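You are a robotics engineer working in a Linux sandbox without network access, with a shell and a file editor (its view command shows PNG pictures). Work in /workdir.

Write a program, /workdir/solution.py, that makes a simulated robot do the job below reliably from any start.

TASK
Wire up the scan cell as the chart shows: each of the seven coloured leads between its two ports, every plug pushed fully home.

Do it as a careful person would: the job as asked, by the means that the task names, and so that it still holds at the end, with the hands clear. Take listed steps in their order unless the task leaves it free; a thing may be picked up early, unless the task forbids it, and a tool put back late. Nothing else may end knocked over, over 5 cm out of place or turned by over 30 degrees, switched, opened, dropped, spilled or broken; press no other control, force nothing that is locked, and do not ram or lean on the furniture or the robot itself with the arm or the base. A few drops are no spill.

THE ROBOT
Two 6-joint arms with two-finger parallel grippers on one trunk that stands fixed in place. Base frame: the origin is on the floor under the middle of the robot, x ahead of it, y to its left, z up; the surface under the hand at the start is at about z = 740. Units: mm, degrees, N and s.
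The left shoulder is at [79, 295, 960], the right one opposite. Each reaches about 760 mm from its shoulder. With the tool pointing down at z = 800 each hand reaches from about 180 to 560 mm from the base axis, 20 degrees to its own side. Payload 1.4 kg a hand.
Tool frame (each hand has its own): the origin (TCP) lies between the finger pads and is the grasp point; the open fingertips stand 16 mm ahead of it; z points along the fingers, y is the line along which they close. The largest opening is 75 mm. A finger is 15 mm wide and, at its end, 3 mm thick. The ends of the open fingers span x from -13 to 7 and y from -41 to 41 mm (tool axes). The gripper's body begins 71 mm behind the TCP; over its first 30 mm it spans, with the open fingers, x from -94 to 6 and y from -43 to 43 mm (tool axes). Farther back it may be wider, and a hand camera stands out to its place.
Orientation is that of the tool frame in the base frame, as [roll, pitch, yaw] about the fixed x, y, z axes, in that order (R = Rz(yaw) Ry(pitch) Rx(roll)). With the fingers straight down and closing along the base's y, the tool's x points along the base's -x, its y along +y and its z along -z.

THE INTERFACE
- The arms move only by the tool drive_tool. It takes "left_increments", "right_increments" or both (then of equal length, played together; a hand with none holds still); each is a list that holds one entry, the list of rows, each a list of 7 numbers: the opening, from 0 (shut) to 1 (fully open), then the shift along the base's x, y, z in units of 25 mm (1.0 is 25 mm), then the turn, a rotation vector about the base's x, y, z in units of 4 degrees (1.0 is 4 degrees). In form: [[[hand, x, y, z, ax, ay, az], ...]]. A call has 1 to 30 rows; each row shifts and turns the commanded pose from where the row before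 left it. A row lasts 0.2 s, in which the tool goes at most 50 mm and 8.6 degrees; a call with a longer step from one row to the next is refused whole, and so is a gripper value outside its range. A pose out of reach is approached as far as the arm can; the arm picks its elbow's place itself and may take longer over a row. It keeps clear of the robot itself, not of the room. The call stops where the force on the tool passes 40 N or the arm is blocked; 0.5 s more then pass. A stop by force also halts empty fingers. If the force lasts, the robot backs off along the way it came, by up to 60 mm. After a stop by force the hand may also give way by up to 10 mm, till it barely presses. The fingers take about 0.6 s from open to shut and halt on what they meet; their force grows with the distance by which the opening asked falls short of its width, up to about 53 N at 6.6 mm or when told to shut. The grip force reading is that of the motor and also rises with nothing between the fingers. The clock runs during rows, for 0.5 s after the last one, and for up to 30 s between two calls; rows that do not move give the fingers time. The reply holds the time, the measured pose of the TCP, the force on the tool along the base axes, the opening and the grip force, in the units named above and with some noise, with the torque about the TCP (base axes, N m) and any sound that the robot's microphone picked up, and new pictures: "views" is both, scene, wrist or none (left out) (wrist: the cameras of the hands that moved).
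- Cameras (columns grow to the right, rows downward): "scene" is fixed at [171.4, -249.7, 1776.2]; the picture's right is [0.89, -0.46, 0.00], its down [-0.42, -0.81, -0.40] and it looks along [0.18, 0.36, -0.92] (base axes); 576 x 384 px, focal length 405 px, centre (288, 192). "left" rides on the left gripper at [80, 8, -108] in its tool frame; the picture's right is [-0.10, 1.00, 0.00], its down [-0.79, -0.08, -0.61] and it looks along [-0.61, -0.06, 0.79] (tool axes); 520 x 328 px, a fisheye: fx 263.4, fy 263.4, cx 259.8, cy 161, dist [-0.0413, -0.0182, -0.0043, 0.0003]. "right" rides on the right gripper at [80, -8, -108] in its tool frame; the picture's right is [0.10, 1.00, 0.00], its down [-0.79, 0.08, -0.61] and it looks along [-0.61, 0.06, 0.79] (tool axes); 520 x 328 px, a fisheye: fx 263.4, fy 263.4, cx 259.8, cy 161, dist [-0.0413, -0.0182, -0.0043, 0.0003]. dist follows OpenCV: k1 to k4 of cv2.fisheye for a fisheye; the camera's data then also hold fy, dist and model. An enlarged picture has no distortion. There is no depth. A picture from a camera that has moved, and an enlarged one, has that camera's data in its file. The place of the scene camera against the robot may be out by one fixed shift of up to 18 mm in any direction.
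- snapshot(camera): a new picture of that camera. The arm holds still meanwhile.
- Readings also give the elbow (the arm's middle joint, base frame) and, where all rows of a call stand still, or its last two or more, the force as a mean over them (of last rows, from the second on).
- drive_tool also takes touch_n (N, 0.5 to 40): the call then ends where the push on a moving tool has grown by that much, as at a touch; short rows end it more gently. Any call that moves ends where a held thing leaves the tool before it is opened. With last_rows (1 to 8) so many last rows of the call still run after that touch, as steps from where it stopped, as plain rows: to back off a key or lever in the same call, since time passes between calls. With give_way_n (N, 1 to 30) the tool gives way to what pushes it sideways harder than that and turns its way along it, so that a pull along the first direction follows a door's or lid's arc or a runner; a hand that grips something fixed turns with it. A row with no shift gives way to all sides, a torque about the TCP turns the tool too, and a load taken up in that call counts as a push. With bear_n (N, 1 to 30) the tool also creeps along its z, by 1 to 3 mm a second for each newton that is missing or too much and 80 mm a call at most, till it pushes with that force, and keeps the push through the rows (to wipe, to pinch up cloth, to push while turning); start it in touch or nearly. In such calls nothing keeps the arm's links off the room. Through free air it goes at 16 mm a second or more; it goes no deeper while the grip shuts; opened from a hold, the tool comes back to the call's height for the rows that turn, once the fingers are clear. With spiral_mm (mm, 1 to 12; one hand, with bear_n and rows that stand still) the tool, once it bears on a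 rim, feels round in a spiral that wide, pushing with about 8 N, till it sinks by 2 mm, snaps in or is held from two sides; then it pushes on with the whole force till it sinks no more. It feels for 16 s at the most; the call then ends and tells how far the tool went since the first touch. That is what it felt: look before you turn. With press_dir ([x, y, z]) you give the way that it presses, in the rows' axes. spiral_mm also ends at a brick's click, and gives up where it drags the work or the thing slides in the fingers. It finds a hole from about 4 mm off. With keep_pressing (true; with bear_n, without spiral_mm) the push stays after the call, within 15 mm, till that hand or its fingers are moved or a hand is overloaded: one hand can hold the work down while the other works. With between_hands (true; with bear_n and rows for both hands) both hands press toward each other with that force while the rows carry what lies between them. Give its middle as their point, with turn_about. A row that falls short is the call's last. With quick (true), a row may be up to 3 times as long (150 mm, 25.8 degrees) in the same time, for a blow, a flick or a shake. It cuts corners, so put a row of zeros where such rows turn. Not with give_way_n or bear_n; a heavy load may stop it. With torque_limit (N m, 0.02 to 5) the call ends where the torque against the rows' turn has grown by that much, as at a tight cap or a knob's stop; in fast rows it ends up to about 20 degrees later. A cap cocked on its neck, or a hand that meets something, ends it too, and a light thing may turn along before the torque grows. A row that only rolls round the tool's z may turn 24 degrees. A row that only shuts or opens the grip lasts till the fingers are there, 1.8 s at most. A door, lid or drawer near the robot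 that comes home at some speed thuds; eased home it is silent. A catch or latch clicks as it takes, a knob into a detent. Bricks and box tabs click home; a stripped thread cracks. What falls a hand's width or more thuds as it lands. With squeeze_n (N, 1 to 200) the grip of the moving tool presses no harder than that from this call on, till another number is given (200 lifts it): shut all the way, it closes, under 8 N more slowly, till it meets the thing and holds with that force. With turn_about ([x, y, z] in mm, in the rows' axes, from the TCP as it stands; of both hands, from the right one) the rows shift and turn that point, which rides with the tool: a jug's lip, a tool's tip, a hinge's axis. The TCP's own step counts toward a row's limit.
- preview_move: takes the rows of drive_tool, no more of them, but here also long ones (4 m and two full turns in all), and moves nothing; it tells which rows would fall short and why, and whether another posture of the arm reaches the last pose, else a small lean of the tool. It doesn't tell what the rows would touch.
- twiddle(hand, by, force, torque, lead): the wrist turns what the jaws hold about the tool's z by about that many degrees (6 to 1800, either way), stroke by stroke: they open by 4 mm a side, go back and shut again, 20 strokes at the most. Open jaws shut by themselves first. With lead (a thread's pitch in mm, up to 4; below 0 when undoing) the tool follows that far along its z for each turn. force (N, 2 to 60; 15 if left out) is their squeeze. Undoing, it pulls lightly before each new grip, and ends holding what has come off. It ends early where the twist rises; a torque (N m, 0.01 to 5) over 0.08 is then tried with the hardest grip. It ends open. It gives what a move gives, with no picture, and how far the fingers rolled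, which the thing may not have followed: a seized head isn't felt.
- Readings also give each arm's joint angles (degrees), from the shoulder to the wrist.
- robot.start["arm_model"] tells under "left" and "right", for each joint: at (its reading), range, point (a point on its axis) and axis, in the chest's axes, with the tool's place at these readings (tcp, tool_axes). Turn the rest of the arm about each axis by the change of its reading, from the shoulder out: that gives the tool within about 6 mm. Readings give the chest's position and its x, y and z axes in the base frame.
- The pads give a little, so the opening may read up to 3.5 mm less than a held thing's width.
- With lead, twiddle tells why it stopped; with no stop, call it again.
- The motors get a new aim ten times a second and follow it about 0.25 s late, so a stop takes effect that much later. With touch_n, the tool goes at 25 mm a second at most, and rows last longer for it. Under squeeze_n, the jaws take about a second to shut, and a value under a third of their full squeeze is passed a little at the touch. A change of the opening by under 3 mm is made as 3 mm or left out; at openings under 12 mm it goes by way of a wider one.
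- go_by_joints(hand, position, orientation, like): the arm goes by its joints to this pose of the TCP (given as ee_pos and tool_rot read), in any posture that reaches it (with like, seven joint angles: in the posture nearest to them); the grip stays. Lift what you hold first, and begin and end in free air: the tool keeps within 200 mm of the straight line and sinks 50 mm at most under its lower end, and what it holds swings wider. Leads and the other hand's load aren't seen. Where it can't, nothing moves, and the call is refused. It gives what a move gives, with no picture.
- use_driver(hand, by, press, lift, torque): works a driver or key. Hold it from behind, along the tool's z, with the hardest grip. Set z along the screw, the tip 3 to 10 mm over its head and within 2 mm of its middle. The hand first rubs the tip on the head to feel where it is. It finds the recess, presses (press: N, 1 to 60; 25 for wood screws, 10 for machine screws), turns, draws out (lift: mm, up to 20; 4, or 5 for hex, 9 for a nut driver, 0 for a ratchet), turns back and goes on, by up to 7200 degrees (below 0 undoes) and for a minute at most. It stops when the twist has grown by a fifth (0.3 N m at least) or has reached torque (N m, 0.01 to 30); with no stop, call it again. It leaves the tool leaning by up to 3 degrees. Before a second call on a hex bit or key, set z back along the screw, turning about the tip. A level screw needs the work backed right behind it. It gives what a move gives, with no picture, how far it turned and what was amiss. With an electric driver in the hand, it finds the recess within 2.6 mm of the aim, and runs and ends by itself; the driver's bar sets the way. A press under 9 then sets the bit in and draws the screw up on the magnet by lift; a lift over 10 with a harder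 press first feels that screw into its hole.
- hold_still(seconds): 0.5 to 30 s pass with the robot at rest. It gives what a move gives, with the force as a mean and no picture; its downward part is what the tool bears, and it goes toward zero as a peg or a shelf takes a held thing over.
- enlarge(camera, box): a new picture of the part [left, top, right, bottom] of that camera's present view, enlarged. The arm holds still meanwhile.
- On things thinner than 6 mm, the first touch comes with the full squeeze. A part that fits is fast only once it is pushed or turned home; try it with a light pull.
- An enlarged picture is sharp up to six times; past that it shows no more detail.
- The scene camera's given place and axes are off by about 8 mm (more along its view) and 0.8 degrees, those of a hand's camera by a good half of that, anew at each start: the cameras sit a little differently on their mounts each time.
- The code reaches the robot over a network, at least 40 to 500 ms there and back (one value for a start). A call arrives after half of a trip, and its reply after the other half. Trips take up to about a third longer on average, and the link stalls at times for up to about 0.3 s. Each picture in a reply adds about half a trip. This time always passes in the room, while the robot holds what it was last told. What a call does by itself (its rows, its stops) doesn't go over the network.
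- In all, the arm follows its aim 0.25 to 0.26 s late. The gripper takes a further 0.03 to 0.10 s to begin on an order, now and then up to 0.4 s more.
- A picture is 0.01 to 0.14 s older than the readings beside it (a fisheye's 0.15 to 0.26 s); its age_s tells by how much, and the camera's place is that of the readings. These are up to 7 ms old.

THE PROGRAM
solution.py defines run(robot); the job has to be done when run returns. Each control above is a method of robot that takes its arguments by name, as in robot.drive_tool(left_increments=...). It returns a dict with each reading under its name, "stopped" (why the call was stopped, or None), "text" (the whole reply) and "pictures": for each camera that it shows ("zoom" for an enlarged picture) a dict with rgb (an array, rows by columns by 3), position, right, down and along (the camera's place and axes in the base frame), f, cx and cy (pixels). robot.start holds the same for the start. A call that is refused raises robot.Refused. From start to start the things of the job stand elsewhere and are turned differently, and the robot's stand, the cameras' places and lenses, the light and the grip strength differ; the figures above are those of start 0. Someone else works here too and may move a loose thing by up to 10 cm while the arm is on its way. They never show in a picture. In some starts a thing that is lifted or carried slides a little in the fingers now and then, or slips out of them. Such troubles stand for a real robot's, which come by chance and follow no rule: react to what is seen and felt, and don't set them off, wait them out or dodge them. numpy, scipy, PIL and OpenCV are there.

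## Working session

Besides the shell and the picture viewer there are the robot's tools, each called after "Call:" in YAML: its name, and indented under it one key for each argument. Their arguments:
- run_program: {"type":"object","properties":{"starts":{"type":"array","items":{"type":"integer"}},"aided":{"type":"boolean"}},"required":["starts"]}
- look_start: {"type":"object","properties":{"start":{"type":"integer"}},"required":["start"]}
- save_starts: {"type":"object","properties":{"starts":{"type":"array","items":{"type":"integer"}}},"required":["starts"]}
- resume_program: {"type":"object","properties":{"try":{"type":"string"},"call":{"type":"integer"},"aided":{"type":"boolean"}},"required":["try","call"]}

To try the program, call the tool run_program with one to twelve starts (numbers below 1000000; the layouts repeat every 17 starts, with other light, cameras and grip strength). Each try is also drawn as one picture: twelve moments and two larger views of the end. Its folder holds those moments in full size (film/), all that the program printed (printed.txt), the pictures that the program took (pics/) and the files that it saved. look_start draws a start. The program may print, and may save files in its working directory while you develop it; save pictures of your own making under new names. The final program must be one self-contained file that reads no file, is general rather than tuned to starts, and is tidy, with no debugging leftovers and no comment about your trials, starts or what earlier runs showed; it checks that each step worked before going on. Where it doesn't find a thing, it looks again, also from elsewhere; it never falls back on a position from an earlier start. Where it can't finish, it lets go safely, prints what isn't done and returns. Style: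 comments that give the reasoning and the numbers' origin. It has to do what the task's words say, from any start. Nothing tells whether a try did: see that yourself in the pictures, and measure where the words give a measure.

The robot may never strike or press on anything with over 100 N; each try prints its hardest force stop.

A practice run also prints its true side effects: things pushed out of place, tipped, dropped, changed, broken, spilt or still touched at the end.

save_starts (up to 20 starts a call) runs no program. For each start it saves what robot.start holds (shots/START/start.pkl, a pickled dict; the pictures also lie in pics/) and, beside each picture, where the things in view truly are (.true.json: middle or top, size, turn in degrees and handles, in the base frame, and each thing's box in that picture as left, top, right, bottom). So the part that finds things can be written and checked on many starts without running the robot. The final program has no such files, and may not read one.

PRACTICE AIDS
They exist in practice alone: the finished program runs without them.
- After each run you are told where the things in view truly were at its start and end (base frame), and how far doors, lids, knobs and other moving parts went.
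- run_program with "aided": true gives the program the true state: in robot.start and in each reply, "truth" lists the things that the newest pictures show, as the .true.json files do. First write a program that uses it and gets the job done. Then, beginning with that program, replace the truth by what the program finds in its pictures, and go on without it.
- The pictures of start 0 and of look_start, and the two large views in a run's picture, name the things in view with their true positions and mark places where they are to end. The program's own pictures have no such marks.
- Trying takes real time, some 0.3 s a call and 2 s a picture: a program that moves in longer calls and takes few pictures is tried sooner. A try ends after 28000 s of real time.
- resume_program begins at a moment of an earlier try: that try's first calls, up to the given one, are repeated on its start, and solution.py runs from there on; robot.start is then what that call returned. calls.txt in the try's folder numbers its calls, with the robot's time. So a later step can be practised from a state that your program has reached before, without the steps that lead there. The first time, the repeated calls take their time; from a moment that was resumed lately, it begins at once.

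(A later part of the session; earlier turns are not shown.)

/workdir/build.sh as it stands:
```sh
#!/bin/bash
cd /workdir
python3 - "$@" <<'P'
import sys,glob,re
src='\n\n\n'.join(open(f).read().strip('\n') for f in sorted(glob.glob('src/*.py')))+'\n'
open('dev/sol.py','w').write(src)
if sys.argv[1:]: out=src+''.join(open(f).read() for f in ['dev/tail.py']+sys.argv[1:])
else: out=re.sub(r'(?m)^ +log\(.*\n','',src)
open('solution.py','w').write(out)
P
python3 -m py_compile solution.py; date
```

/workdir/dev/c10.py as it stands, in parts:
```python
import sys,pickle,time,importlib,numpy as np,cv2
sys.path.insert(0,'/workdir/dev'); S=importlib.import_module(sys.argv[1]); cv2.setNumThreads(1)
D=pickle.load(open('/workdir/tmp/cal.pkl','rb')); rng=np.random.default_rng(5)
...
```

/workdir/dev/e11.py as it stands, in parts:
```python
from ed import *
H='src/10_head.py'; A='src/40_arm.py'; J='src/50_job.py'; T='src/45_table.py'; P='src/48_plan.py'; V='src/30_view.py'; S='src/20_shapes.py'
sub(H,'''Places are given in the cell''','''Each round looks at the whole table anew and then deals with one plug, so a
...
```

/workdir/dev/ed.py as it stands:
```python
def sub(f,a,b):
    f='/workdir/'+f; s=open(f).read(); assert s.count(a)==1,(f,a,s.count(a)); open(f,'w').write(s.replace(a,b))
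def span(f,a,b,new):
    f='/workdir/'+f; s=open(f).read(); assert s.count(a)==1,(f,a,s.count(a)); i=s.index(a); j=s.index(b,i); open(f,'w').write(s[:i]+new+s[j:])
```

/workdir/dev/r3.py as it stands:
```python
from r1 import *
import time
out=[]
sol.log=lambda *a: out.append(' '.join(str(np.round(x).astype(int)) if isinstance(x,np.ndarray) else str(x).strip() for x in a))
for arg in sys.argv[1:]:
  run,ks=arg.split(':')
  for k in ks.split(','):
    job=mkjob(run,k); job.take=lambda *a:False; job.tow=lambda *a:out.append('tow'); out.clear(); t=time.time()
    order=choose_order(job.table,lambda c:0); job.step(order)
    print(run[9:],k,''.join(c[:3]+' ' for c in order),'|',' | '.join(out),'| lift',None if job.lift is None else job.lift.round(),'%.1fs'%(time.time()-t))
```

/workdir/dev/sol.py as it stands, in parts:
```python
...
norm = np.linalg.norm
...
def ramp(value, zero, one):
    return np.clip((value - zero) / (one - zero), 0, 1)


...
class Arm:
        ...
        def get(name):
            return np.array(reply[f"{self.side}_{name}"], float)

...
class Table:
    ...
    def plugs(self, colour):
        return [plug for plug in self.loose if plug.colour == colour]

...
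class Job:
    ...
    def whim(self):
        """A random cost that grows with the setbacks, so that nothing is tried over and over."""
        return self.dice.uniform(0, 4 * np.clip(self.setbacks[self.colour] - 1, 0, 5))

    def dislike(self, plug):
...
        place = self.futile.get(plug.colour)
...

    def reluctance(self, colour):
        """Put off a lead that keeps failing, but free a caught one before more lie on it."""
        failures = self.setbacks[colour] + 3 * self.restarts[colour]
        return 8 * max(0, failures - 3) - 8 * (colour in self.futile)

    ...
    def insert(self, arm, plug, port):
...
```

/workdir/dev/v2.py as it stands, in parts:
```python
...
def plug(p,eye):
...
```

```bash
cd /workdir/dev; cat > /tmp/e.py <<'P'
import sys; sys.path.insert(0,'/workdir/dev')
from ed import *
f='src/50_job.py'
span(f,'''    def dislike(self, plug):''','''    def reluctance(self''','''    def dislike(self, plug):
        """The same, and for a few steps more for a plug by which its lead was lifted in vain."""
        place = self.futile.get(plug.colour)
        tried = place is not None and plug is min(
            self.table.plugs(plug.colour), key=lambda other: norm((other.pose - place)[:2, 3]))
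        return self.whim() + 40 * tried * ramp(self.setbacks[plug.colour], 8, 4)

''')
P
python3 /tmp/e.py; cd ..; bash build.sh dev/none.py; sed -n 10,56p src/50_job.py; grep -n "def set_aside" -A30 src/50_job.py; cd dev; python3 r3.py 028_start156:11 028_start102:3; rm -rf ../old/src_v11; cp -r ../src ../old/src_v11; python3 -m pyflakes sol.py 2>&1 | grep -v "'log'" | head
```

```text
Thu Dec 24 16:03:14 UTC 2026
ROUNDS = 60                      # 14 plugs, and three times that for handing over and mishaps


class Job:
    def __init__(self, robot):
        self.arms = [Arm(robot, "left"), Arm(robot, "right")]
        self.table = Table()
        self.colour = None          # of the lead in work
        self.held = None            # pose of its plug in the hand, in the tool frame
        self.origin = None          # the place on the table from which that was taken up
        self.setbacks = Counter()   # for each colour, steps since one of its plugs went in
        self.restarts = Counter()   # how often it was unplugged to begin anew
        self.shifts = Counter()     # how often its plugs were laid aside to make room
        self.pushes = Counter()     # for each port, how often its plug was pushed again
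        self.finished = set()       # leads that were wired, but may have been torn out since
        self.lift = None            # the place above which the lead in work is to be lifted
        self.futile = {}            # for a colour, where the plug lies by which it didn't lift out
        self.snagged = None         # the colour of a plug that could not be had on its own
        self.dice = np.random.default_rng(0)

    def whim(self):
        """A random cost that grows with the setbacks, so that nothing is tried over and over."""
        return self.dice.uniform(0, 4 * np.clip(self.setbacks[self.colour] - 1, 0, 5))

    def dislike(self, plug):
        """The same, and for a few steps more for a plug by which its lead was lifted in vain."""
        place = self.futile.get(plug.colour)
        tried = place is not None and plug is min(
            self.table.plugs(plug.colour), key=lambda other: norm((other.pose - place)[:2, 3]))
        return self.whim() + 40 * tried * ramp(self.setbacks[plug.colour], 8, 4)

    def reluctance(self, colour):
        """Put off a lead that keeps failing, but free a caught one before more lie on it."""
        failures = self.setbacks[colour] + 3 * self.restarts[colour]
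        return 8 * max(0, failures - 3) - 8 * (colour in self.futile)

    def calibrate(self, arm):
        """Find the camera's mount over bare table, then the row of devices."""
        def sight_row():
            return (arm.sight_row(arm.look((60, 20, 460, 240)), 150, 70)
                    and arm.sight_row(arm.look(CLOSE_UP)))

        # A wrong fit may still match one of the two fingers, or 60 % of the devices' edges.
        if not (arm.seek(arm.sight_fingers, 0.6, 5,
                         (-250, 230, 100), (-230, 330, 80), (-250, 120, 80))
                and arm.seek(sight_row, 0.78, 20,
                             (-150, 170, 130), (-180, 60, 150), (-170, 280, 150))):
249:    def set_aside(self, arm):
250-        """Lay the plug in the hand down in the open, to be taken anew. If its cable holds it
251-        back, return to where it lay: let go under strain, it would be flung out of reach."""
252-        if arm.tip()[2] > 100:
253-            arm.move(shift(z=40) @ self.origin @ inv(self.held), step=15)
254-        plug = Plug(self.colour, arm.tool() @ self.held, 1.0)
255-        way = way_out(self.table, arm, plug, arm.tool(), self.whim)
256-        place = shift(*(-40, 0) if way is None else way[:2], BODY[2]) @ flat(plug.pose)
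257-        # A keyed plug that was on its side falls flat if it is let go rolled by more than
258-        # 39 degrees. Past 52 the gripper's body would come near the table.
259-        # Its cable may be twisted and roll it back, so try both ways in turn.
260-        first = 52 * (-1) ** self.setbacks[self.colour]
261-        angles = (first, -first) if self.wrong_way_round(arm) else ()
262-        for angle, aside in product(angles, (0, 40, 80)):
263-            rolled = shift(0, aside * arm.sign, 6) @ place @ turn(x=angle)
264-            tool = rolled @ inv(self.held)
265-            if can_take(arm, tool) and self.table.clearance(apply(tool, hand_surface(30))) > 10:
266-                place = rolled
267-                break
268-        log("   ASIDE", way, roll(place))
269-        up = shift(z=max(plug.pose[2, 3], 30) - BODY[2])
270-        if not arm.move(shift(z=max(0, 30 - plug.pose[2, 3])) @ arm.tool(),
271-                        up @ place @ inv(self.held), step=15):
272-            place = self.origin
273-            arm.move(up @ place @ inv(self.held), step=15)
274-        self.put_down(arm, place)
275-        arm.move(shift(*25 * place[:3, 2]) @ arm.tool(), step=15)
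276-
277-    def wrong_way_round(self, arm):
278-        return LEADS[self.colour].connector.keyed and not NARROW < arm.width < WIDE
279-
156 11 red ora gre  | CHOSE red [-83 -18   0   0   0 -41] ('POWER SUPPLY', 'A') | RELAY left 32 0 [-130  -40    0] | lift [-158.   92.    3.] 1.4s
102 3 yel red pur ora gre bla  | CHOSE yellow [ -91 -167    0    0    0   21] ('SCAN CONTROLLER', 'SYNC') | DIRECT left 32 0 True | lift [-227. -212.    2.] 1.1s
python3.13: No module named pyflakes
```

```bash
cd /workdir && ls && cat build.sh && wc -l src/*
```

```text
__pycache__
build.sh
dev
old
pics
runs
shots
solution.py
src
start0
tmp
#!/bin/bash
cd /workdir
python3 - "$@" <<'P'
import sys,glob,re
src='\n\n\n'.join(open(f).read().strip('\n') for f in sorted(glob.glob('src/*.py')))+'\n'
open('dev/sol.py','w').write(src)
if sys.argv[1:]: out=src+''.join(open(f).read() for f in ['dev/tail.py']+sys.argv[1:])
else: out=re.sub(r'(?m)^ +log\(.*\n','',src)
open('solution.py','w').write(out)
P
python3 -m py_compile solution.py; date
   180 src/10_head.py
   206 src/20_shapes.py
   355 src/30_view.py
   279 src/40_arm.py
   140 src/45_table.py
   366 src/48_plan.py
   572 src/50_job.py
  2098 total
```

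```bash
cd /workdir && cat src/50_job.py
```

```text
# ------------------------------------------------------------------ the job

CLOSE_UP = (160, 20, 360, 220)   # the part of a hand's picture round its fingertips
SPARE_OPENING = 26               # 5 mm to spare on each side of a plug
NARROW, WIDE = 13.5, 16.5        # the opening reads 15 on a plug, 12 if that lies on its side,
                                 # and 19 across its corners
PLUG_WIDTHS = (11.5, 21)         # so outside these the fingers have missed it, or have more
PUSHES = (23, 29)                # a push fit takes up to 24 N
ROUNDS = 60                      # 14 plugs, and three times that for handing over and mishaps


class Job:
    def __init__(self, robot):
        self.arms = [Arm(robot, "left"), Arm(robot, "right")]
        self.table = Table()
        self.colour = None          # of the lead in work
        self.held = None            # pose of its plug in the hand, in the tool frame
        self.origin = None          # the place on the table from which that was taken up
        self.setbacks = Counter()   # for each colour, steps since one of its plugs went in
        self.restarts = Counter()   # how often it was unplugged to begin anew
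        self.shifts = Counter()     # how often its plugs were laid aside to make room
        self.pushes = Counter()     # for each port, how often its plug was pushed again
        self.finished = set()       # leads that were wired, but may have been torn out since
        self.lift = None            # the place above which the lead in work is to be lifted
        self.futile = {}            # for a colour, where the plug lies by which it didn't lift out
        self.snagged = None         # the colour of a plug that could not be had on its own
        self.dice = np.random.default_rng(0)

    def whim(self):
        """A random cost that grows with the setbacks, so that nothing is tried over and over."""
        return self.dice.uniform(0, 4 * np.clip(self.setbacks[self.colour] - 1, 0, 5))

    def dislike(self, plug):
        """The same, and for a few steps more for a plug by which its lead was lifted in vain."""
        place = self.futile.get(plug.colour)
        tried = place is not None and plug is min(
            self.table.plugs(plug.colour), key=lambda other: norm((other.pose - place)[:2, 3]))
        return self.whim() + 40 * tried * ramp(self.setbacks[plug.colour], 8, 4)

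    def reluctance(self, colour):
        """Put off a lead that keeps failing, but free a caught one before more lie on it."""
        failures = self.setbacks[colour] + 3 * self.restarts[colour]
        return 8 * max(0, failures - 3) - 8 * (colour in self.futile)

    def calibrate(self, arm):
        """Find the camera's mount over bare table, then the row of devices."""
        def sight_row():
            return (arm.sight_row(arm.look((60, 20, 460, 240)), 150, 70)
                    and arm.sight_row(arm.look(CLOSE_UP)))

        # A wrong fit may still match one of the two fingers, or 60 % of the devices' edges.
        if not (arm.seek(arm.sight_fingers, 0.6, 5,
                         (-250, 230, 100), (-230, 330, 80), (-250, 120, 80))
                and arm.seek(sight_row, 0.78, 20,
                             (-150, 170, 130), (-180, 60, 150), (-170, 280, 150))):
            return False
        arm.opening = SPARE_OPENING
        self.park(arm)
        return True

    def nearest_arms(self, y):
        return sorted(self.arms, key=lambda arm: arm.sign * (arm.middle() - y))

    def give_way(self, arm):
        """Take the other arm out of the way of one that is to work."""
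        other = self.arms[arm is self.arms[0]]
        if other.tip()[2] < 200 or other.sign * (other.tip()[1] - other.middle()) < 300:
            self.park(other, other.middle() + 340 * other.sign)

    def park(self, arm, y=None, lean=14):
        """Go up to where the camera overlooks the table: if no y is given, its own half."""
        goal = hand_pose((-285, 265 * arm.sign - 40 if y is None else y, 300), 0, lean)
        for _ in range(3):
            if norm(between(arm.tool(), goal)) > 25:
                rise = max(0, 80 - arm.tip()[2])
                # From among the leads go slowly, in case one has caught on the hand.
                arm.move(shift(z=0.2 * rise) @ arm.tool(), shift(z=rise) @ arm.tool(), goal,
                         step=25 if rise else 45, rest=2)

    # ---- taking a plug and laying it down

    def hover(self, arm, plug, lean=LEAN, reverse=0):
        """Take a picture of a plug from close by, with the fingers higher than anything else."""
        tool = flat(plug.pose) @ turn(z=reverse) @ hand_pose((-25, 0, 70), 0, lean)
        self.give_way(arm)
        arm.opening = SPARE_OPENING
        if not arm.move(shift(z=45) @ tool, tool, step=45, rest=2):
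            return False
        self.table.views.append(arm.look((160, 0, 360, 200)))
        self.table.sight(arm, self.table.views[-1])
        return True

    def inspect(self, arm, plug, lean, reverse):
        """The plug as it is found from close by, if it is still there."""
        if not self.hover(arm, plug, lean, reverse):
            return None
        views = self.table.views_without(plug.colour, self.table.others(plug))
        guesses = [plug.pose, *(flat(plug.pose) @ shift(z=BODY[2]) @ turn(z=yaw)
                                for yaw in (-12, 12, 180))]
        found = locate(views, views[-1], plug.colour, guesses, 12,
                       PORT_HEIGHT if plug.pose[2, 3] > 26 else 8)
        log("   inspect", found.score, untwist(inv(flat(plug.pose)) @ found.pose))
        return found if found.score > 0.4 else None

    def close_on(self, arm, hold):
        """Bring the fingers down and shut them gently. Their place is corrected on the way,
        as it takes only 5 mm to set them down on the plug."""
        ahead = -unit(hold.tool[:3, 0] * (1, 1, 0))
        landing = shift(*hold.landing * ahead) @ hold.tool
        beside = landing @ shift(y=hold.sidestep)
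        legs = [(hold.entry, 20, *(shift(z=z) @ beside for z in (55, 30, 19)))]
        if hold.sidestep:
            legs.append((hold.entry, 6, shift(z=15) @ beside, shift(z=15) @ landing))
        if hold.entry < hold.opening:
            legs += [(opening, 6, landing) for opening in (hold.entry, SPREAD)]
        elif hold.landing:
            legs.append((hold.entry, 6, shift(z=4) @ landing))
        arm.opening = hold.entry
        for opening, step, *goals in legs + [(hold.opening, 6, shift(z=1.5) @ hold.tool)]:
            if opening != arm.opening:
                arm.grip(opening)
            if not arm.move(*goals, step=step):
                return False
            log("   leg", between(goals[-1], arm.tool()), arm.force)
        for _ in range(3):
            miss = arm.tip() - apply(hold.tool, TIP)
            if miss[2] > 6:   # the fingers stand on something
                return False
            if arm.force[2] > 8:   # they bear on the table: ease off
                miss[2] = -arm.force[2] / 10
            if abs(miss @ ahead) < 2.5 and abs(miss[2]) < 1.5:
                break
            arm.move(shift(*-0.8 * miss) @ arm.tool(), step=4)
            log("   fix", between(hold.tool, arm.tool()), arm.force)
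        # A firm squeeze would crush a cable that is caught beside the plug onto the finger.
        arm.grip(0, GENTLE)
        log("   gentle", arm.width)
        return True

    def square_up(self, arm, plug, askew):
        """Grip a plug anew with the hand rolled as the plug is, since a tug would tear it from
        a grip across its corners. Past 22 degrees the lower finger would meet the table."""
        middle = arm.tip() + (0, 0, 3.5)
        tool = shift(z=1.5) @ hinge(middle, plug.pose[:3, 0], np.clip(askew, -22, 22)) @ arm.tool()
        if arm.reaches(tool) and self.table.clearance(apply(tool, hand_surface(24))) > 5:
            arm.grip(24)
            arm.move(tool, step=6)
            arm.grip(0, GENTLE)
            log("   SQUARED", askew, arm.width)

    def pick(self, arm, plug, hold):
        """Take a plug up by its body. Tells whether the hand has it, and nothing else."""
        askew = (roll(plug.pose) + 45) % 90 - 45
        widest = PLUG_WIDTHS[1] if abs(askew) > 20 else WIDE
        closed = self.close_on(arm, hold)
        if closed and abs(askew) > 10 and WIDE < arm.width < PLUG_WIDTHS[1]:
            self.square_up(arm, plug, askew)
        if not (closed and PLUG_WIDTHS[0] < arm.width < widest):
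            if arm.width > widest and self.setbacks[plug.colour] > 1:
                self.snagged = plug.colour
            arm.grip(hold.opening)
            return False
        # Shutting centres the plug between the pads and squares it to them.
        tool = arm.tool()
        seen = inv(tool) @ plug.pose
        along, across = unit(seen[:3, 0] * (1, 0, 1)), np.array([0, -np.sign(seen[0, 0]), 0])
        self.held = pose(np.c_[along, across, np.cross(along, across)], seen[:3, 3] * (1, 0, 1))
        arm.grip(0)
        # First slide it out from under a lead that lies across one of its ends.
        way = 35 * (bool(self.table.across(plug, end=-8)) - bool(self.table.across(plug, start=6)))
        if plug.pose[0, 3] > -40:
            way = -35
        out = shift(*min(way, -50 - plug.pose[0, 3]) * flat(plug.pose)[:2, 0], 6) @ tool
        self.origin = flat(out @ self.held) @ shift(z=BODY[2])
        if not arm.move(out, shift(z=35) @ out, step=12, rest=2):
            return False
        if self.is_snagged(arm, plug.colour, self.table.across(plug)):
            # Carried off like that, it would tear the other lead out of its ports.
            self.snagged = plug.colour
            self.put_down(arm, self.origin)
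            return False
        return True

    def see_held(self, arm, colour):
        """A picture of the plug in the hand, and the plug as it shows there."""
        view = arm.look(CLOSE_UP)
        rolls = (90,) if arm.width < NARROW else (0,) if arm.width < WIDE else (39, -39)
        return view, max((fit_held(view, colour, arm.tool() @ self.held, turn(x=angle))
                          for angle in rolls), key=lambda plug: plug.score)

    def is_snagged(self, arm, colour, others):
        """Whether one of these other leads lies on the plug in the hand. One that only lies
        on its cable slides off when the hand rises."""
        if not others:
            return False
        view, plug = self.see_held(arm, colour)
        points = apply(plug.pose, grid(range(-22, 9, 2), range(-5, 6, 2), 4))[None]
        hidden = np.max([occupied([view], other, points) for other in others], 0)
        log("   snag", plug.score, np.mean(hidden * (occupied([view], colour, points) == 0)))
        return np.mean(hidden * (occupied([view], colour, points) == 0)) > 0.1 + 0.02 * self.whim()

    def lift_out(self, arm, plug, port):
        """Lift a lead right out from among the others by the plug in the hand. Its twin hangs
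        500 mm lower. Let that down in the open, and lay the cable toward the plug's port."""
        twin, side = Plug(plug.colour, landing_place(self.table, plug, port), 0.0), port_side(port)
        self.table.loose = [twin, *(other for other in self.table.loose
                                    if other.colour != plug.colour)]
        log("   LIFT", self.lift, twin.pose[:2, 3], side)
        x, y = np.clip(self.lift[0], -200, -140), self.lift[1]
        far = np.clip(y + 520 * np.sign(np.mean(port_range(plug.colour)) - y), -400, 300)
        # Shaking makes a loop slide down that has caught on the cable. A wired one has to
        # let go at the far point. As the twin topples, it comes 40 mm toward the robot.
        rise = [aloft(arm, x, y, z) for z in (220, 300, 350)]
        shake = [aloft(arm, x + 18 * (-1) ** i, y, 350 + 8 * i) for i in range(26)]
        descent = [aloft(arm, *twin.pose[:2, 3] + (40 - 0.4 * way, side * way), z)
                   for way, z in ((0, 550), (0, 490), (50, 430), (120, 330), (170, 200))]
        # A hard pull draws a loop into a knot. So if the lead is held, try its other end first.
        gently = self.futile.pop(plug.colour, None) is None
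        for way in (rise, rise[-1:], rise[-1:]):
            free = arm.move(*way, step=15) and arm.move(*shake, step=45, rest=3)
            taut = norm(arm.force) > 9   # friction alone reads as up to 7 N
            log("   top", arm.force, arm.width)
            if not (free and taut):
                break
        if free and not (taut and gently) and arm.move(aloft(arm, x, far, 550), *descent, step=15):
            return True
        self.futile[plug.colour] = self.origin
        return False

    def carry(self, arm, plug, goal, rest=0):
        path = carry_path(arm.tool() @ self.held, goal, self.table.other_end(plug))
        tools = [T @ inv(self.held) for T in path]
        # A stop takes effect 0.25 s late, so go slowly where another lead might pull taut.
        step = 12 if self.table.across(plug, start=-150) else 30
        return (arm.move(*filter(arm.reaches, tools[:-1]), tools[-1], step=step, rest=rest)
                and arm.width > 10)

    def put_down(self, arm, place):
        tool = place @ inv(self.held)
        # If the plug has tipped in the fingers, set it down askew: the camera must stay clear.
        excess = max(0, np.degrees(np.arcsin(-tool[2, 0])) - LEAN - 2)
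        tool = shift(z=0.3 * excess) @ hinge(place[:3, 3], tool[:3, 1], excess) @ tool
        if arm.move(shift(z=12) @ tool, step=15):
            arm.move(shift(z=2) @ tool, step=5)
        arm.grip(SPARE_OPENING)
        self.held = None

    def set_aside(self, arm):
        """Lay the plug in the hand down in the open, to be taken anew. If its cable holds it
        back, return to where it lay: let go under strain, it would be flung out of reach."""
        if arm.tip()[2] > 100:
            arm.move(shift(z=40) @ self.origin @ inv(self.held), step=15)
        plug = Plug(self.colour, arm.tool() @ self.held, 1.0)
        way = way_out(self.table, arm, plug, arm.tool(), self.whim)
        place = shift(*(-40, 0) if way is None else way[:2], BODY[2]) @ flat(plug.pose)
        # A keyed plug that was on its side falls flat if it is let go rolled by more than
        # 39 degrees. Past 52 the gripper's body would come near the table.
        # Its cable may be twisted and roll it back, so try both ways in turn.
        first = 52 * (-1) ** self.setbacks[self.colour]
        angles = (first, -first) if self.wrong_way_round(arm) else ()
        for angle, aside in product(angles, (0, 40, 80)):
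            rolled = shift(0, aside * arm.sign, 6) @ place @ turn(x=angle)
            tool = rolled @ inv(self.held)
            if can_take(arm, tool) and self.table.clearance(apply(tool, hand_surface(30))) > 10:
                place = rolled
                break
        log("   ASIDE", way, roll(place))
        up = shift(z=max(plug.pose[2, 3], 30) - BODY[2])
        if not arm.move(shift(z=max(0, 30 - plug.pose[2, 3])) @ arm.tool(),
< truncated lines 271-275 >
...t(*25 * place[:3, 2]) @ arm.tool(), step=15)

    def wrong_way_round(self, arm):
        return LEADS[self.colour].connector.keyed and not NARROW < arm.width < WIDE

    def tow(self, plug, limit):
        """Draw a plug into the open by its cable, if there is a hold with less trouble than
        limit. Tells whether there was."""
        arms = sorted(self.nearest_arms(plug.pose[1, 3]), key=lambda arm: arm.tip()[2] > 200)
        holds = [hold for hold in cable_holds(self.table, plug)
                 if hold.crowding < 15 and hold.trouble() < limit]
        for hold in sorted(holds, key=lambda hold: hold.trouble() + self.whim())[:20]:
            for arm in (arm for arm in arms if can_take(arm, hold.tool)):
                way = way_out(self.table, arm, plug, hold.tool, self.whim)
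                if way is None:
                    continue
                log("TOW", arm.side[0], hold.trouble(), apply(hold.tool, TIP), way)
                self.give_way(arm)
                if arm.move(shift(z=75) @ hold.tool) and self.close_on(arm, hold) and arm.width > 1:
                    tool = arm.tool()
                    path = [shift(*part * way + (0, 0, high)) @ tool
                            for part, high in ((0.15, 14), (0.9, 14), (1, 4))]
                    arm.move(*path, step=15)
                    if norm(between(arm.tool(), path[-1])) > 30:   # held back: slacken the cable
                        arm.move(path[0], step=15)
                arm.grip(hold.opening)
                return True
        return False

    # ---- plugging in

    def check_held(self, arm, colour):
        """Measure how the plug sits in the hand, as it may have slid or tipped. Tells whether
        it can be pushed home like that."""
        view, plug = self.see_held(arm, colour)
        log("   held", plug.score, untwist(inv(arm.tool() @ self.held) @ plug.pose), shows([view], colour, plug.pose, PLUG_TAIL))
        if plug.score < 0.4 or shows([view], colour, plug.pose, PLUG_TAIL) < 0.2:
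            return False
        self.held = inv(arm.tool()) @ plug.pose
        # Held farther back it would tip under the push; farther ahead, the fingers would
        # meet the device first.
        return -17 < apply(inv(self.held), TIP)[0] < -1.5

    def approach(self, arm, goal, nose, *detour, rest):
        poses = arm.run_up(goal @ inv(self.held), apply(self.held, nose))
        return arm.move(*detour, *poses, step=25, rest=rest)

    def line_up(self, arm, touch, nose, *detour):
        """Stop just short of the port and take a bearing there, which shows how far off such
        an approach ends. At the pose touch the nose would just enter."""
        for _ in range(3):
            if not self.approach(arm, touch @ shift(-6), nose, *detour, rest=2) or arm.width < 10:
                return False
            view = arm.look(CLOSE_UP)
            seen = self.table.sight(arm, view, arm.tool() @ self.held)
            miss = apply(inv(touch) @ arm.tool() @ self.held, nose) - nose
            log("   dry", miss, untwist(inv(touch) @ arm.tool() @ self.held)[3:])
            if seen and miss[0] < -1.5 and norm(miss[1:]) < 5:
                return True
            detour = ()
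        return False

    def press(self, arm, touch, nose):
        """Slide the plug in and push it home. Tells whether it snapped in."""
        snaps = arm.snaps
        free = self.approach(arm, touch @ shift(1.5), nose, rest=0)
        log("   entry", apply(inv(touch) @ arm.tool() @ self.held, nose) - nose, arm.force)
        mouth = shift(-1.5) @ arm.aim
        home = shift(nose[0] - BODY[0]) @ mouth
        # Under a light push the nose's chamfer finds the port.
        free = free and arm.send([(shift(5.5) @ mouth, 7)], 2, 1)
        log("   depth", apply(inv(touch) @ arm.tool() @ self.held, nose) - nose, arm.force)
        for force in PUSHES:
            if free and arm.snaps == snaps:
                arm.shove(home, force)
                log("   pushed", apply(inv(touch) @ arm.tool() @ self.held, nose) - nose, arm.force)
                # The readings run up to 5 mm ahead: with less, the nose stands beside the port.
                free = apply(inv(touch) @ arm.tool() @ self.held, nose)[0] - nose[0] >= 5
        if arm.snaps > snaps:
            if arm.push:
                arm.send([(arm.aim, 0)], 2, 0)
            return True
        arm.send([(mouth, 0), (shift(-16) @ mouth, 0)], 5, 0)
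        return False

    def insert(self, arm, plug, port):
        home = home_pose(port)
        length = LEADS[plug.colour].connector.nose
        touch, nose = home @ shift(-length), np.array([BODY[0] + length, 0, 0])
        # Tipped down, the plug is seen against the table. Against a device its far end is lost.
        show = shift(-100, 0, 35) @ home @ turn(y=20)
        if self.lift is not None and not self.lift_out(arm, plug, port):
            return
        if not self.carry(arm, plug, show, rest=2) or self.wrong_way_round(arm):
            return
        # The camera looks along the plug, so height and slope are what it judges least well.
        for rise, slope in ((0, 0), (1.5, 1), (-1.2, 0), (3, -1)):
            aim = shift(z=rise) @ touch @ shift(*nose) @ turn(y=-NOSE_UP - slope) @ shift(*-nose)
            if not (self.check_held(arm, plug.colour) and arm.reaches(aim @ inv(self.held))
                    and self.line_up(arm, aim, nose, shift(-22, 0, 20) @ aim @ inv(self.held))):
                return
            if self.press(arm, aim, nose):
                log("   SEATED", untwist(inv(home) @ arm.tool() @ self.held))
                arm.grip(SPARE_OPENING)
                self.table.seated.add(port)
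                self.held, self.setbacks[plug.colour] = None, 0
                return
            log("   MISSED")
            if not arm.move(shift(-25, 0, 20) @ aim @ inv(self.held), show @ inv(self.held),
                            rest=2):
                return

    # ---- one step after the other

    def handlings(self, plug, port):
        """Ways of dealing with a plug, the best first: arm, lean, reverse, and the place to
        lay it down at, or None to plug it in."""
        arms = self.nearest_arms(PORT_Y[port])
        for arm in plugging_arms(arms, plug, port):
            yield arm, LEAN, 0, None
        for reverse in (0, 180):
            for lean in (LEAN, 10, -10):
                tool = grasp(plug.pose, lean, reverse)
                held = inv(grasp(shift(z=BODY[2]), lean, reverse)) @ shift(z=BODY[2])
                for arm in (arm for arm in arms if can_take(arm, tool)):
                    place = staging_place(self.table, self.arms, arm, plug, held, port)
                    if place is not None:
                        yield arm, lean, reverse, place

    def advance(self, plug, port):
        """Plug a plug in, or else bring it to where that can be done."""
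        for arm, lean, reverse, place in self.handlings(plug, port):
            if self.table.clearance(apply(grasp(plug.pose, lean, reverse), hand_surface(22))) > 2:
                break
        else:
            self.tow(plug, np.inf)
            return
        log("DIRECT" if place is None else "RELAY", arm.side, lean, reverse, place is None or untwist(place)[[0, 1, 5]])
        if not self.take(arm, plug, lean, reverse):
            return
        if place is None:
            self.insert(arm, plug, port)
        elif self.carry(arm, plug, place @ shift(-15, 0, 45)):
            self.put_down(arm, place)

    def take(self, arm, plug, lean, reverse):
        """Get a plug into the hand, or else into the open. Tells whether the hand has it."""
        found = self.inspect(arm, plug, lean, reverse)
        if found is None or abs(heading(inv(flat(plug.pose)) @ found.pose)) > 30:
            if self.setbacks[plug.colour] > 2:   # not just moved, but hard to make out
                self.tow(found or plug, np.inf)
            return False
        hold = body_hold(self.table, found, lean, reverse)
        log("   hold", hold.opening, hold.landing, hold.trouble(), hold.clutter, hold.sidestep, hold.entry)
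        # Cables give way to the fingers, so they are put up with if need be.
        hopeless = hold.crowding > 30 or not arm.reaches(shift(-10) @ hold.tool)
        blocked, self.snagged = hopeless or self.snagged == plug.colour or hold.crowding > 14, None
        if self.tow(found, 40 * blocked + hold.clutter - 10 + self.whim() - self.whim()):
            return False
        return not hopeless and self.pick(arm, found, hold)

    def make_room(self, order):
        """Lay aside a plug that the next lead would bury, if need be. Tells whether it tried."""
        choice = choose_shift(self.table, self.arms, order,
                              [colour for colour in order[1:] if self.shifts[colour] < 3])
        if choice is None:
            return False
        arm, plug, place = choice
        log("CLEAR", plug.colour, untwist(flat(plug.pose)))
        log("   to", untwist(place)[[0, 1, 5]])
        self.colour, self.table.loose = plug.colour, self.table.others(plug)
        self.shifts[plug.colour] += 1
        if (self.take(arm, plug, LEAN, 0)
                and arm.move(shift(z=35) @ place @ inv(self.held), step=20)):
            self.put_down(arm, place)
        return True

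    def withdraw(self):
        """Lay down whatever a hand still holds, and park it."""
        for arm in self.arms:
            if arm.opening == 0 and arm.width > 10 and self.held is not None:
                self.set_aside(arm)
            if arm.opening == 0:
                arm.grip(SPARE_OPENING)
        for arm in sorted(self.arms, key=lambda arm: arm.tip()[2]):
            self.park(arm)
        self.held = None

    def is_stuck(self, colour):
        """Whether the second plug of a lead can't be had, or can't get to its port."""
        table = self.table
        return (table.missing(colour) or self.setbacks[colour] >= 4 or colour in self.finished
                and table.rivals(colour) & set(table.crossings(table.plugs(colour)[0])))

    def step(self, order):
        """Deal with one plug of the first lead in the order."""
        table, colour = self.table, order[0]
        self.finished |= table.wired()
        seated = [port for port in LEADS[colour].ports if port in table.seated]
        if not seated and self.make_room(order):
            return
        self.colour, self.lift = colour, None
        if seated and self.is_stuck(colour):
            # Unplug the first one and lift the lead by it. If that has not helped once, the
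            # other end is tied to something, and may do better in this port.
            plug, lifted = Plug(colour, home_pose(seated[0]), 1.0), True
            port = (seated + table.open_ports(colour))[self.restarts[colour] % 2]
            table.seated.remove(seated[0])
            self.finished.discard(colour)
            self.restarts[colour] += 1
            self.setbacks[colour] = 0
            log("RESTART")
        else:
            plug, port, lifted = choose_plug(table, self.arms, colour, self.dislike)
        if lifted:
            self.lift = np.mean([*table.crossings(plug).values(),
                                 apply(flat(plug.pose), (-150, 0, 0))], 0)
        log("CHOSE", plug.colour, untwist(flat(plug.pose)), port)
        table.loose = table.others(plug)
        self.setbacks[colour] += 1
        self.advance(plug, port)

    def look_round(self):
        """Find the loose plugs; if any is missing, then also from other places."""
        self.table.views = []
        self.table.survey(self.arms)
        for out, lean in ((190, -12), (400, -5)):
            if any(map(self.table.missing, LEADS)):
                for arm in self.arms:
                    self.park(arm, arm.middle() + out * arm.sign, lean)
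                self.table.survey(self.arms)

    def push_again(self, port, force):
        """Take hold of a plug in its port and push it home once more."""
        table, plug = self.table, Plug(PORT_COLOUR[port], home_pose(port) @ shift(-2), 1.0)
        arm = self.nearest_arms(PORT_Y[port])[0]
        if self.hover(arm, plug):
            table.seated.remove(port)   # so that it doesn't count as in the way
            hold = body_hold(table, plug, LEAN, 0)
            table.seated.add(port)
            log("   hold", hold.opening, hold.landing, hold.trouble(), hold.clutter, hold.sidestep, hold.entry)
            if self.close_on(arm, hold) and PLUG_WIDTHS[0] < arm.width < PLUG_WIDTHS[1]:
                arm.grip(0)
                arm.shove(shift(3) @ arm.read, force)
                log("   AGAIN", plug.colour, arm.width, arm.force)
            arm.grip(SPARE_OPENING)
        self.park(arm)

    def verify(self):
        """Look down on each plug: a tug may have drawn it back by a millimetre or two. That
        can be told to within 0.5 mm. Tells whether all are home, and deals with the others."""
        table, doubtful = self.table, []
        for y in (310, 195, 80, 0, -80, -190, -295, -415):
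            arm = self.nearest_arms(y)[0]
            self.give_way(arm)
            arm.opening = FULL_OPENING
            arm.move(hand_pose((-70, y, 115), 0, 8), rest=2)
            view = arm.look((160, 20, 360, 150))
            seen = table.sight(arm, view)
            for port in (port for port in PORT_Y if abs(PORT_Y[port] - y) < 25):
                plug = find_in_port([view], port)
                log("verify", plug.colour, plug.score, untwist(inv(home_pose(port)) @ plug.pose))
                # One that can't be made out gets one push.
                out = (home_pose(port) - plug.pose)[0, 3] if seen and plug.score > 0.5 else 1
                if out > (1 if self.pushes[port] else 0.2):
                    doubtful.append(port)
            table.views.append(view)
        for port in doubtful:
            if self.pushes[port] < len(PUSHES):
                self.push_again(port, PUSHES[self.pushes[port]])
                self.pushes[port] += 1
            else:   # pushing doesn't help: it is to be taken out and plugged in anew
                table.seated.remove(port)
                self.pushes[port] = 0
        self.withdraw()
        return not doubtful

    def work(self):
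        if not all(self.calibrate(arm) for arm in self.arms):
            print("The row of devices was not found.")
            return
        for _ in range(ROUNDS):
            self.look_round()
            order = choose_order(self.table, self.reluctance)
            log("order", *(colour[:3] for colour in order))
            if order:
                self.step(order)
                self.withdraw()
            elif any(map(self.table.missing, LEADS)) or self.verify():
                break


def run(robot):
    job = Job(robot)
    job.work()
    for port in PORT_Y:
        if port not in job.table.seated:
            print("Not done: no", PORT_COLOUR[port], "plug in", *port)
```

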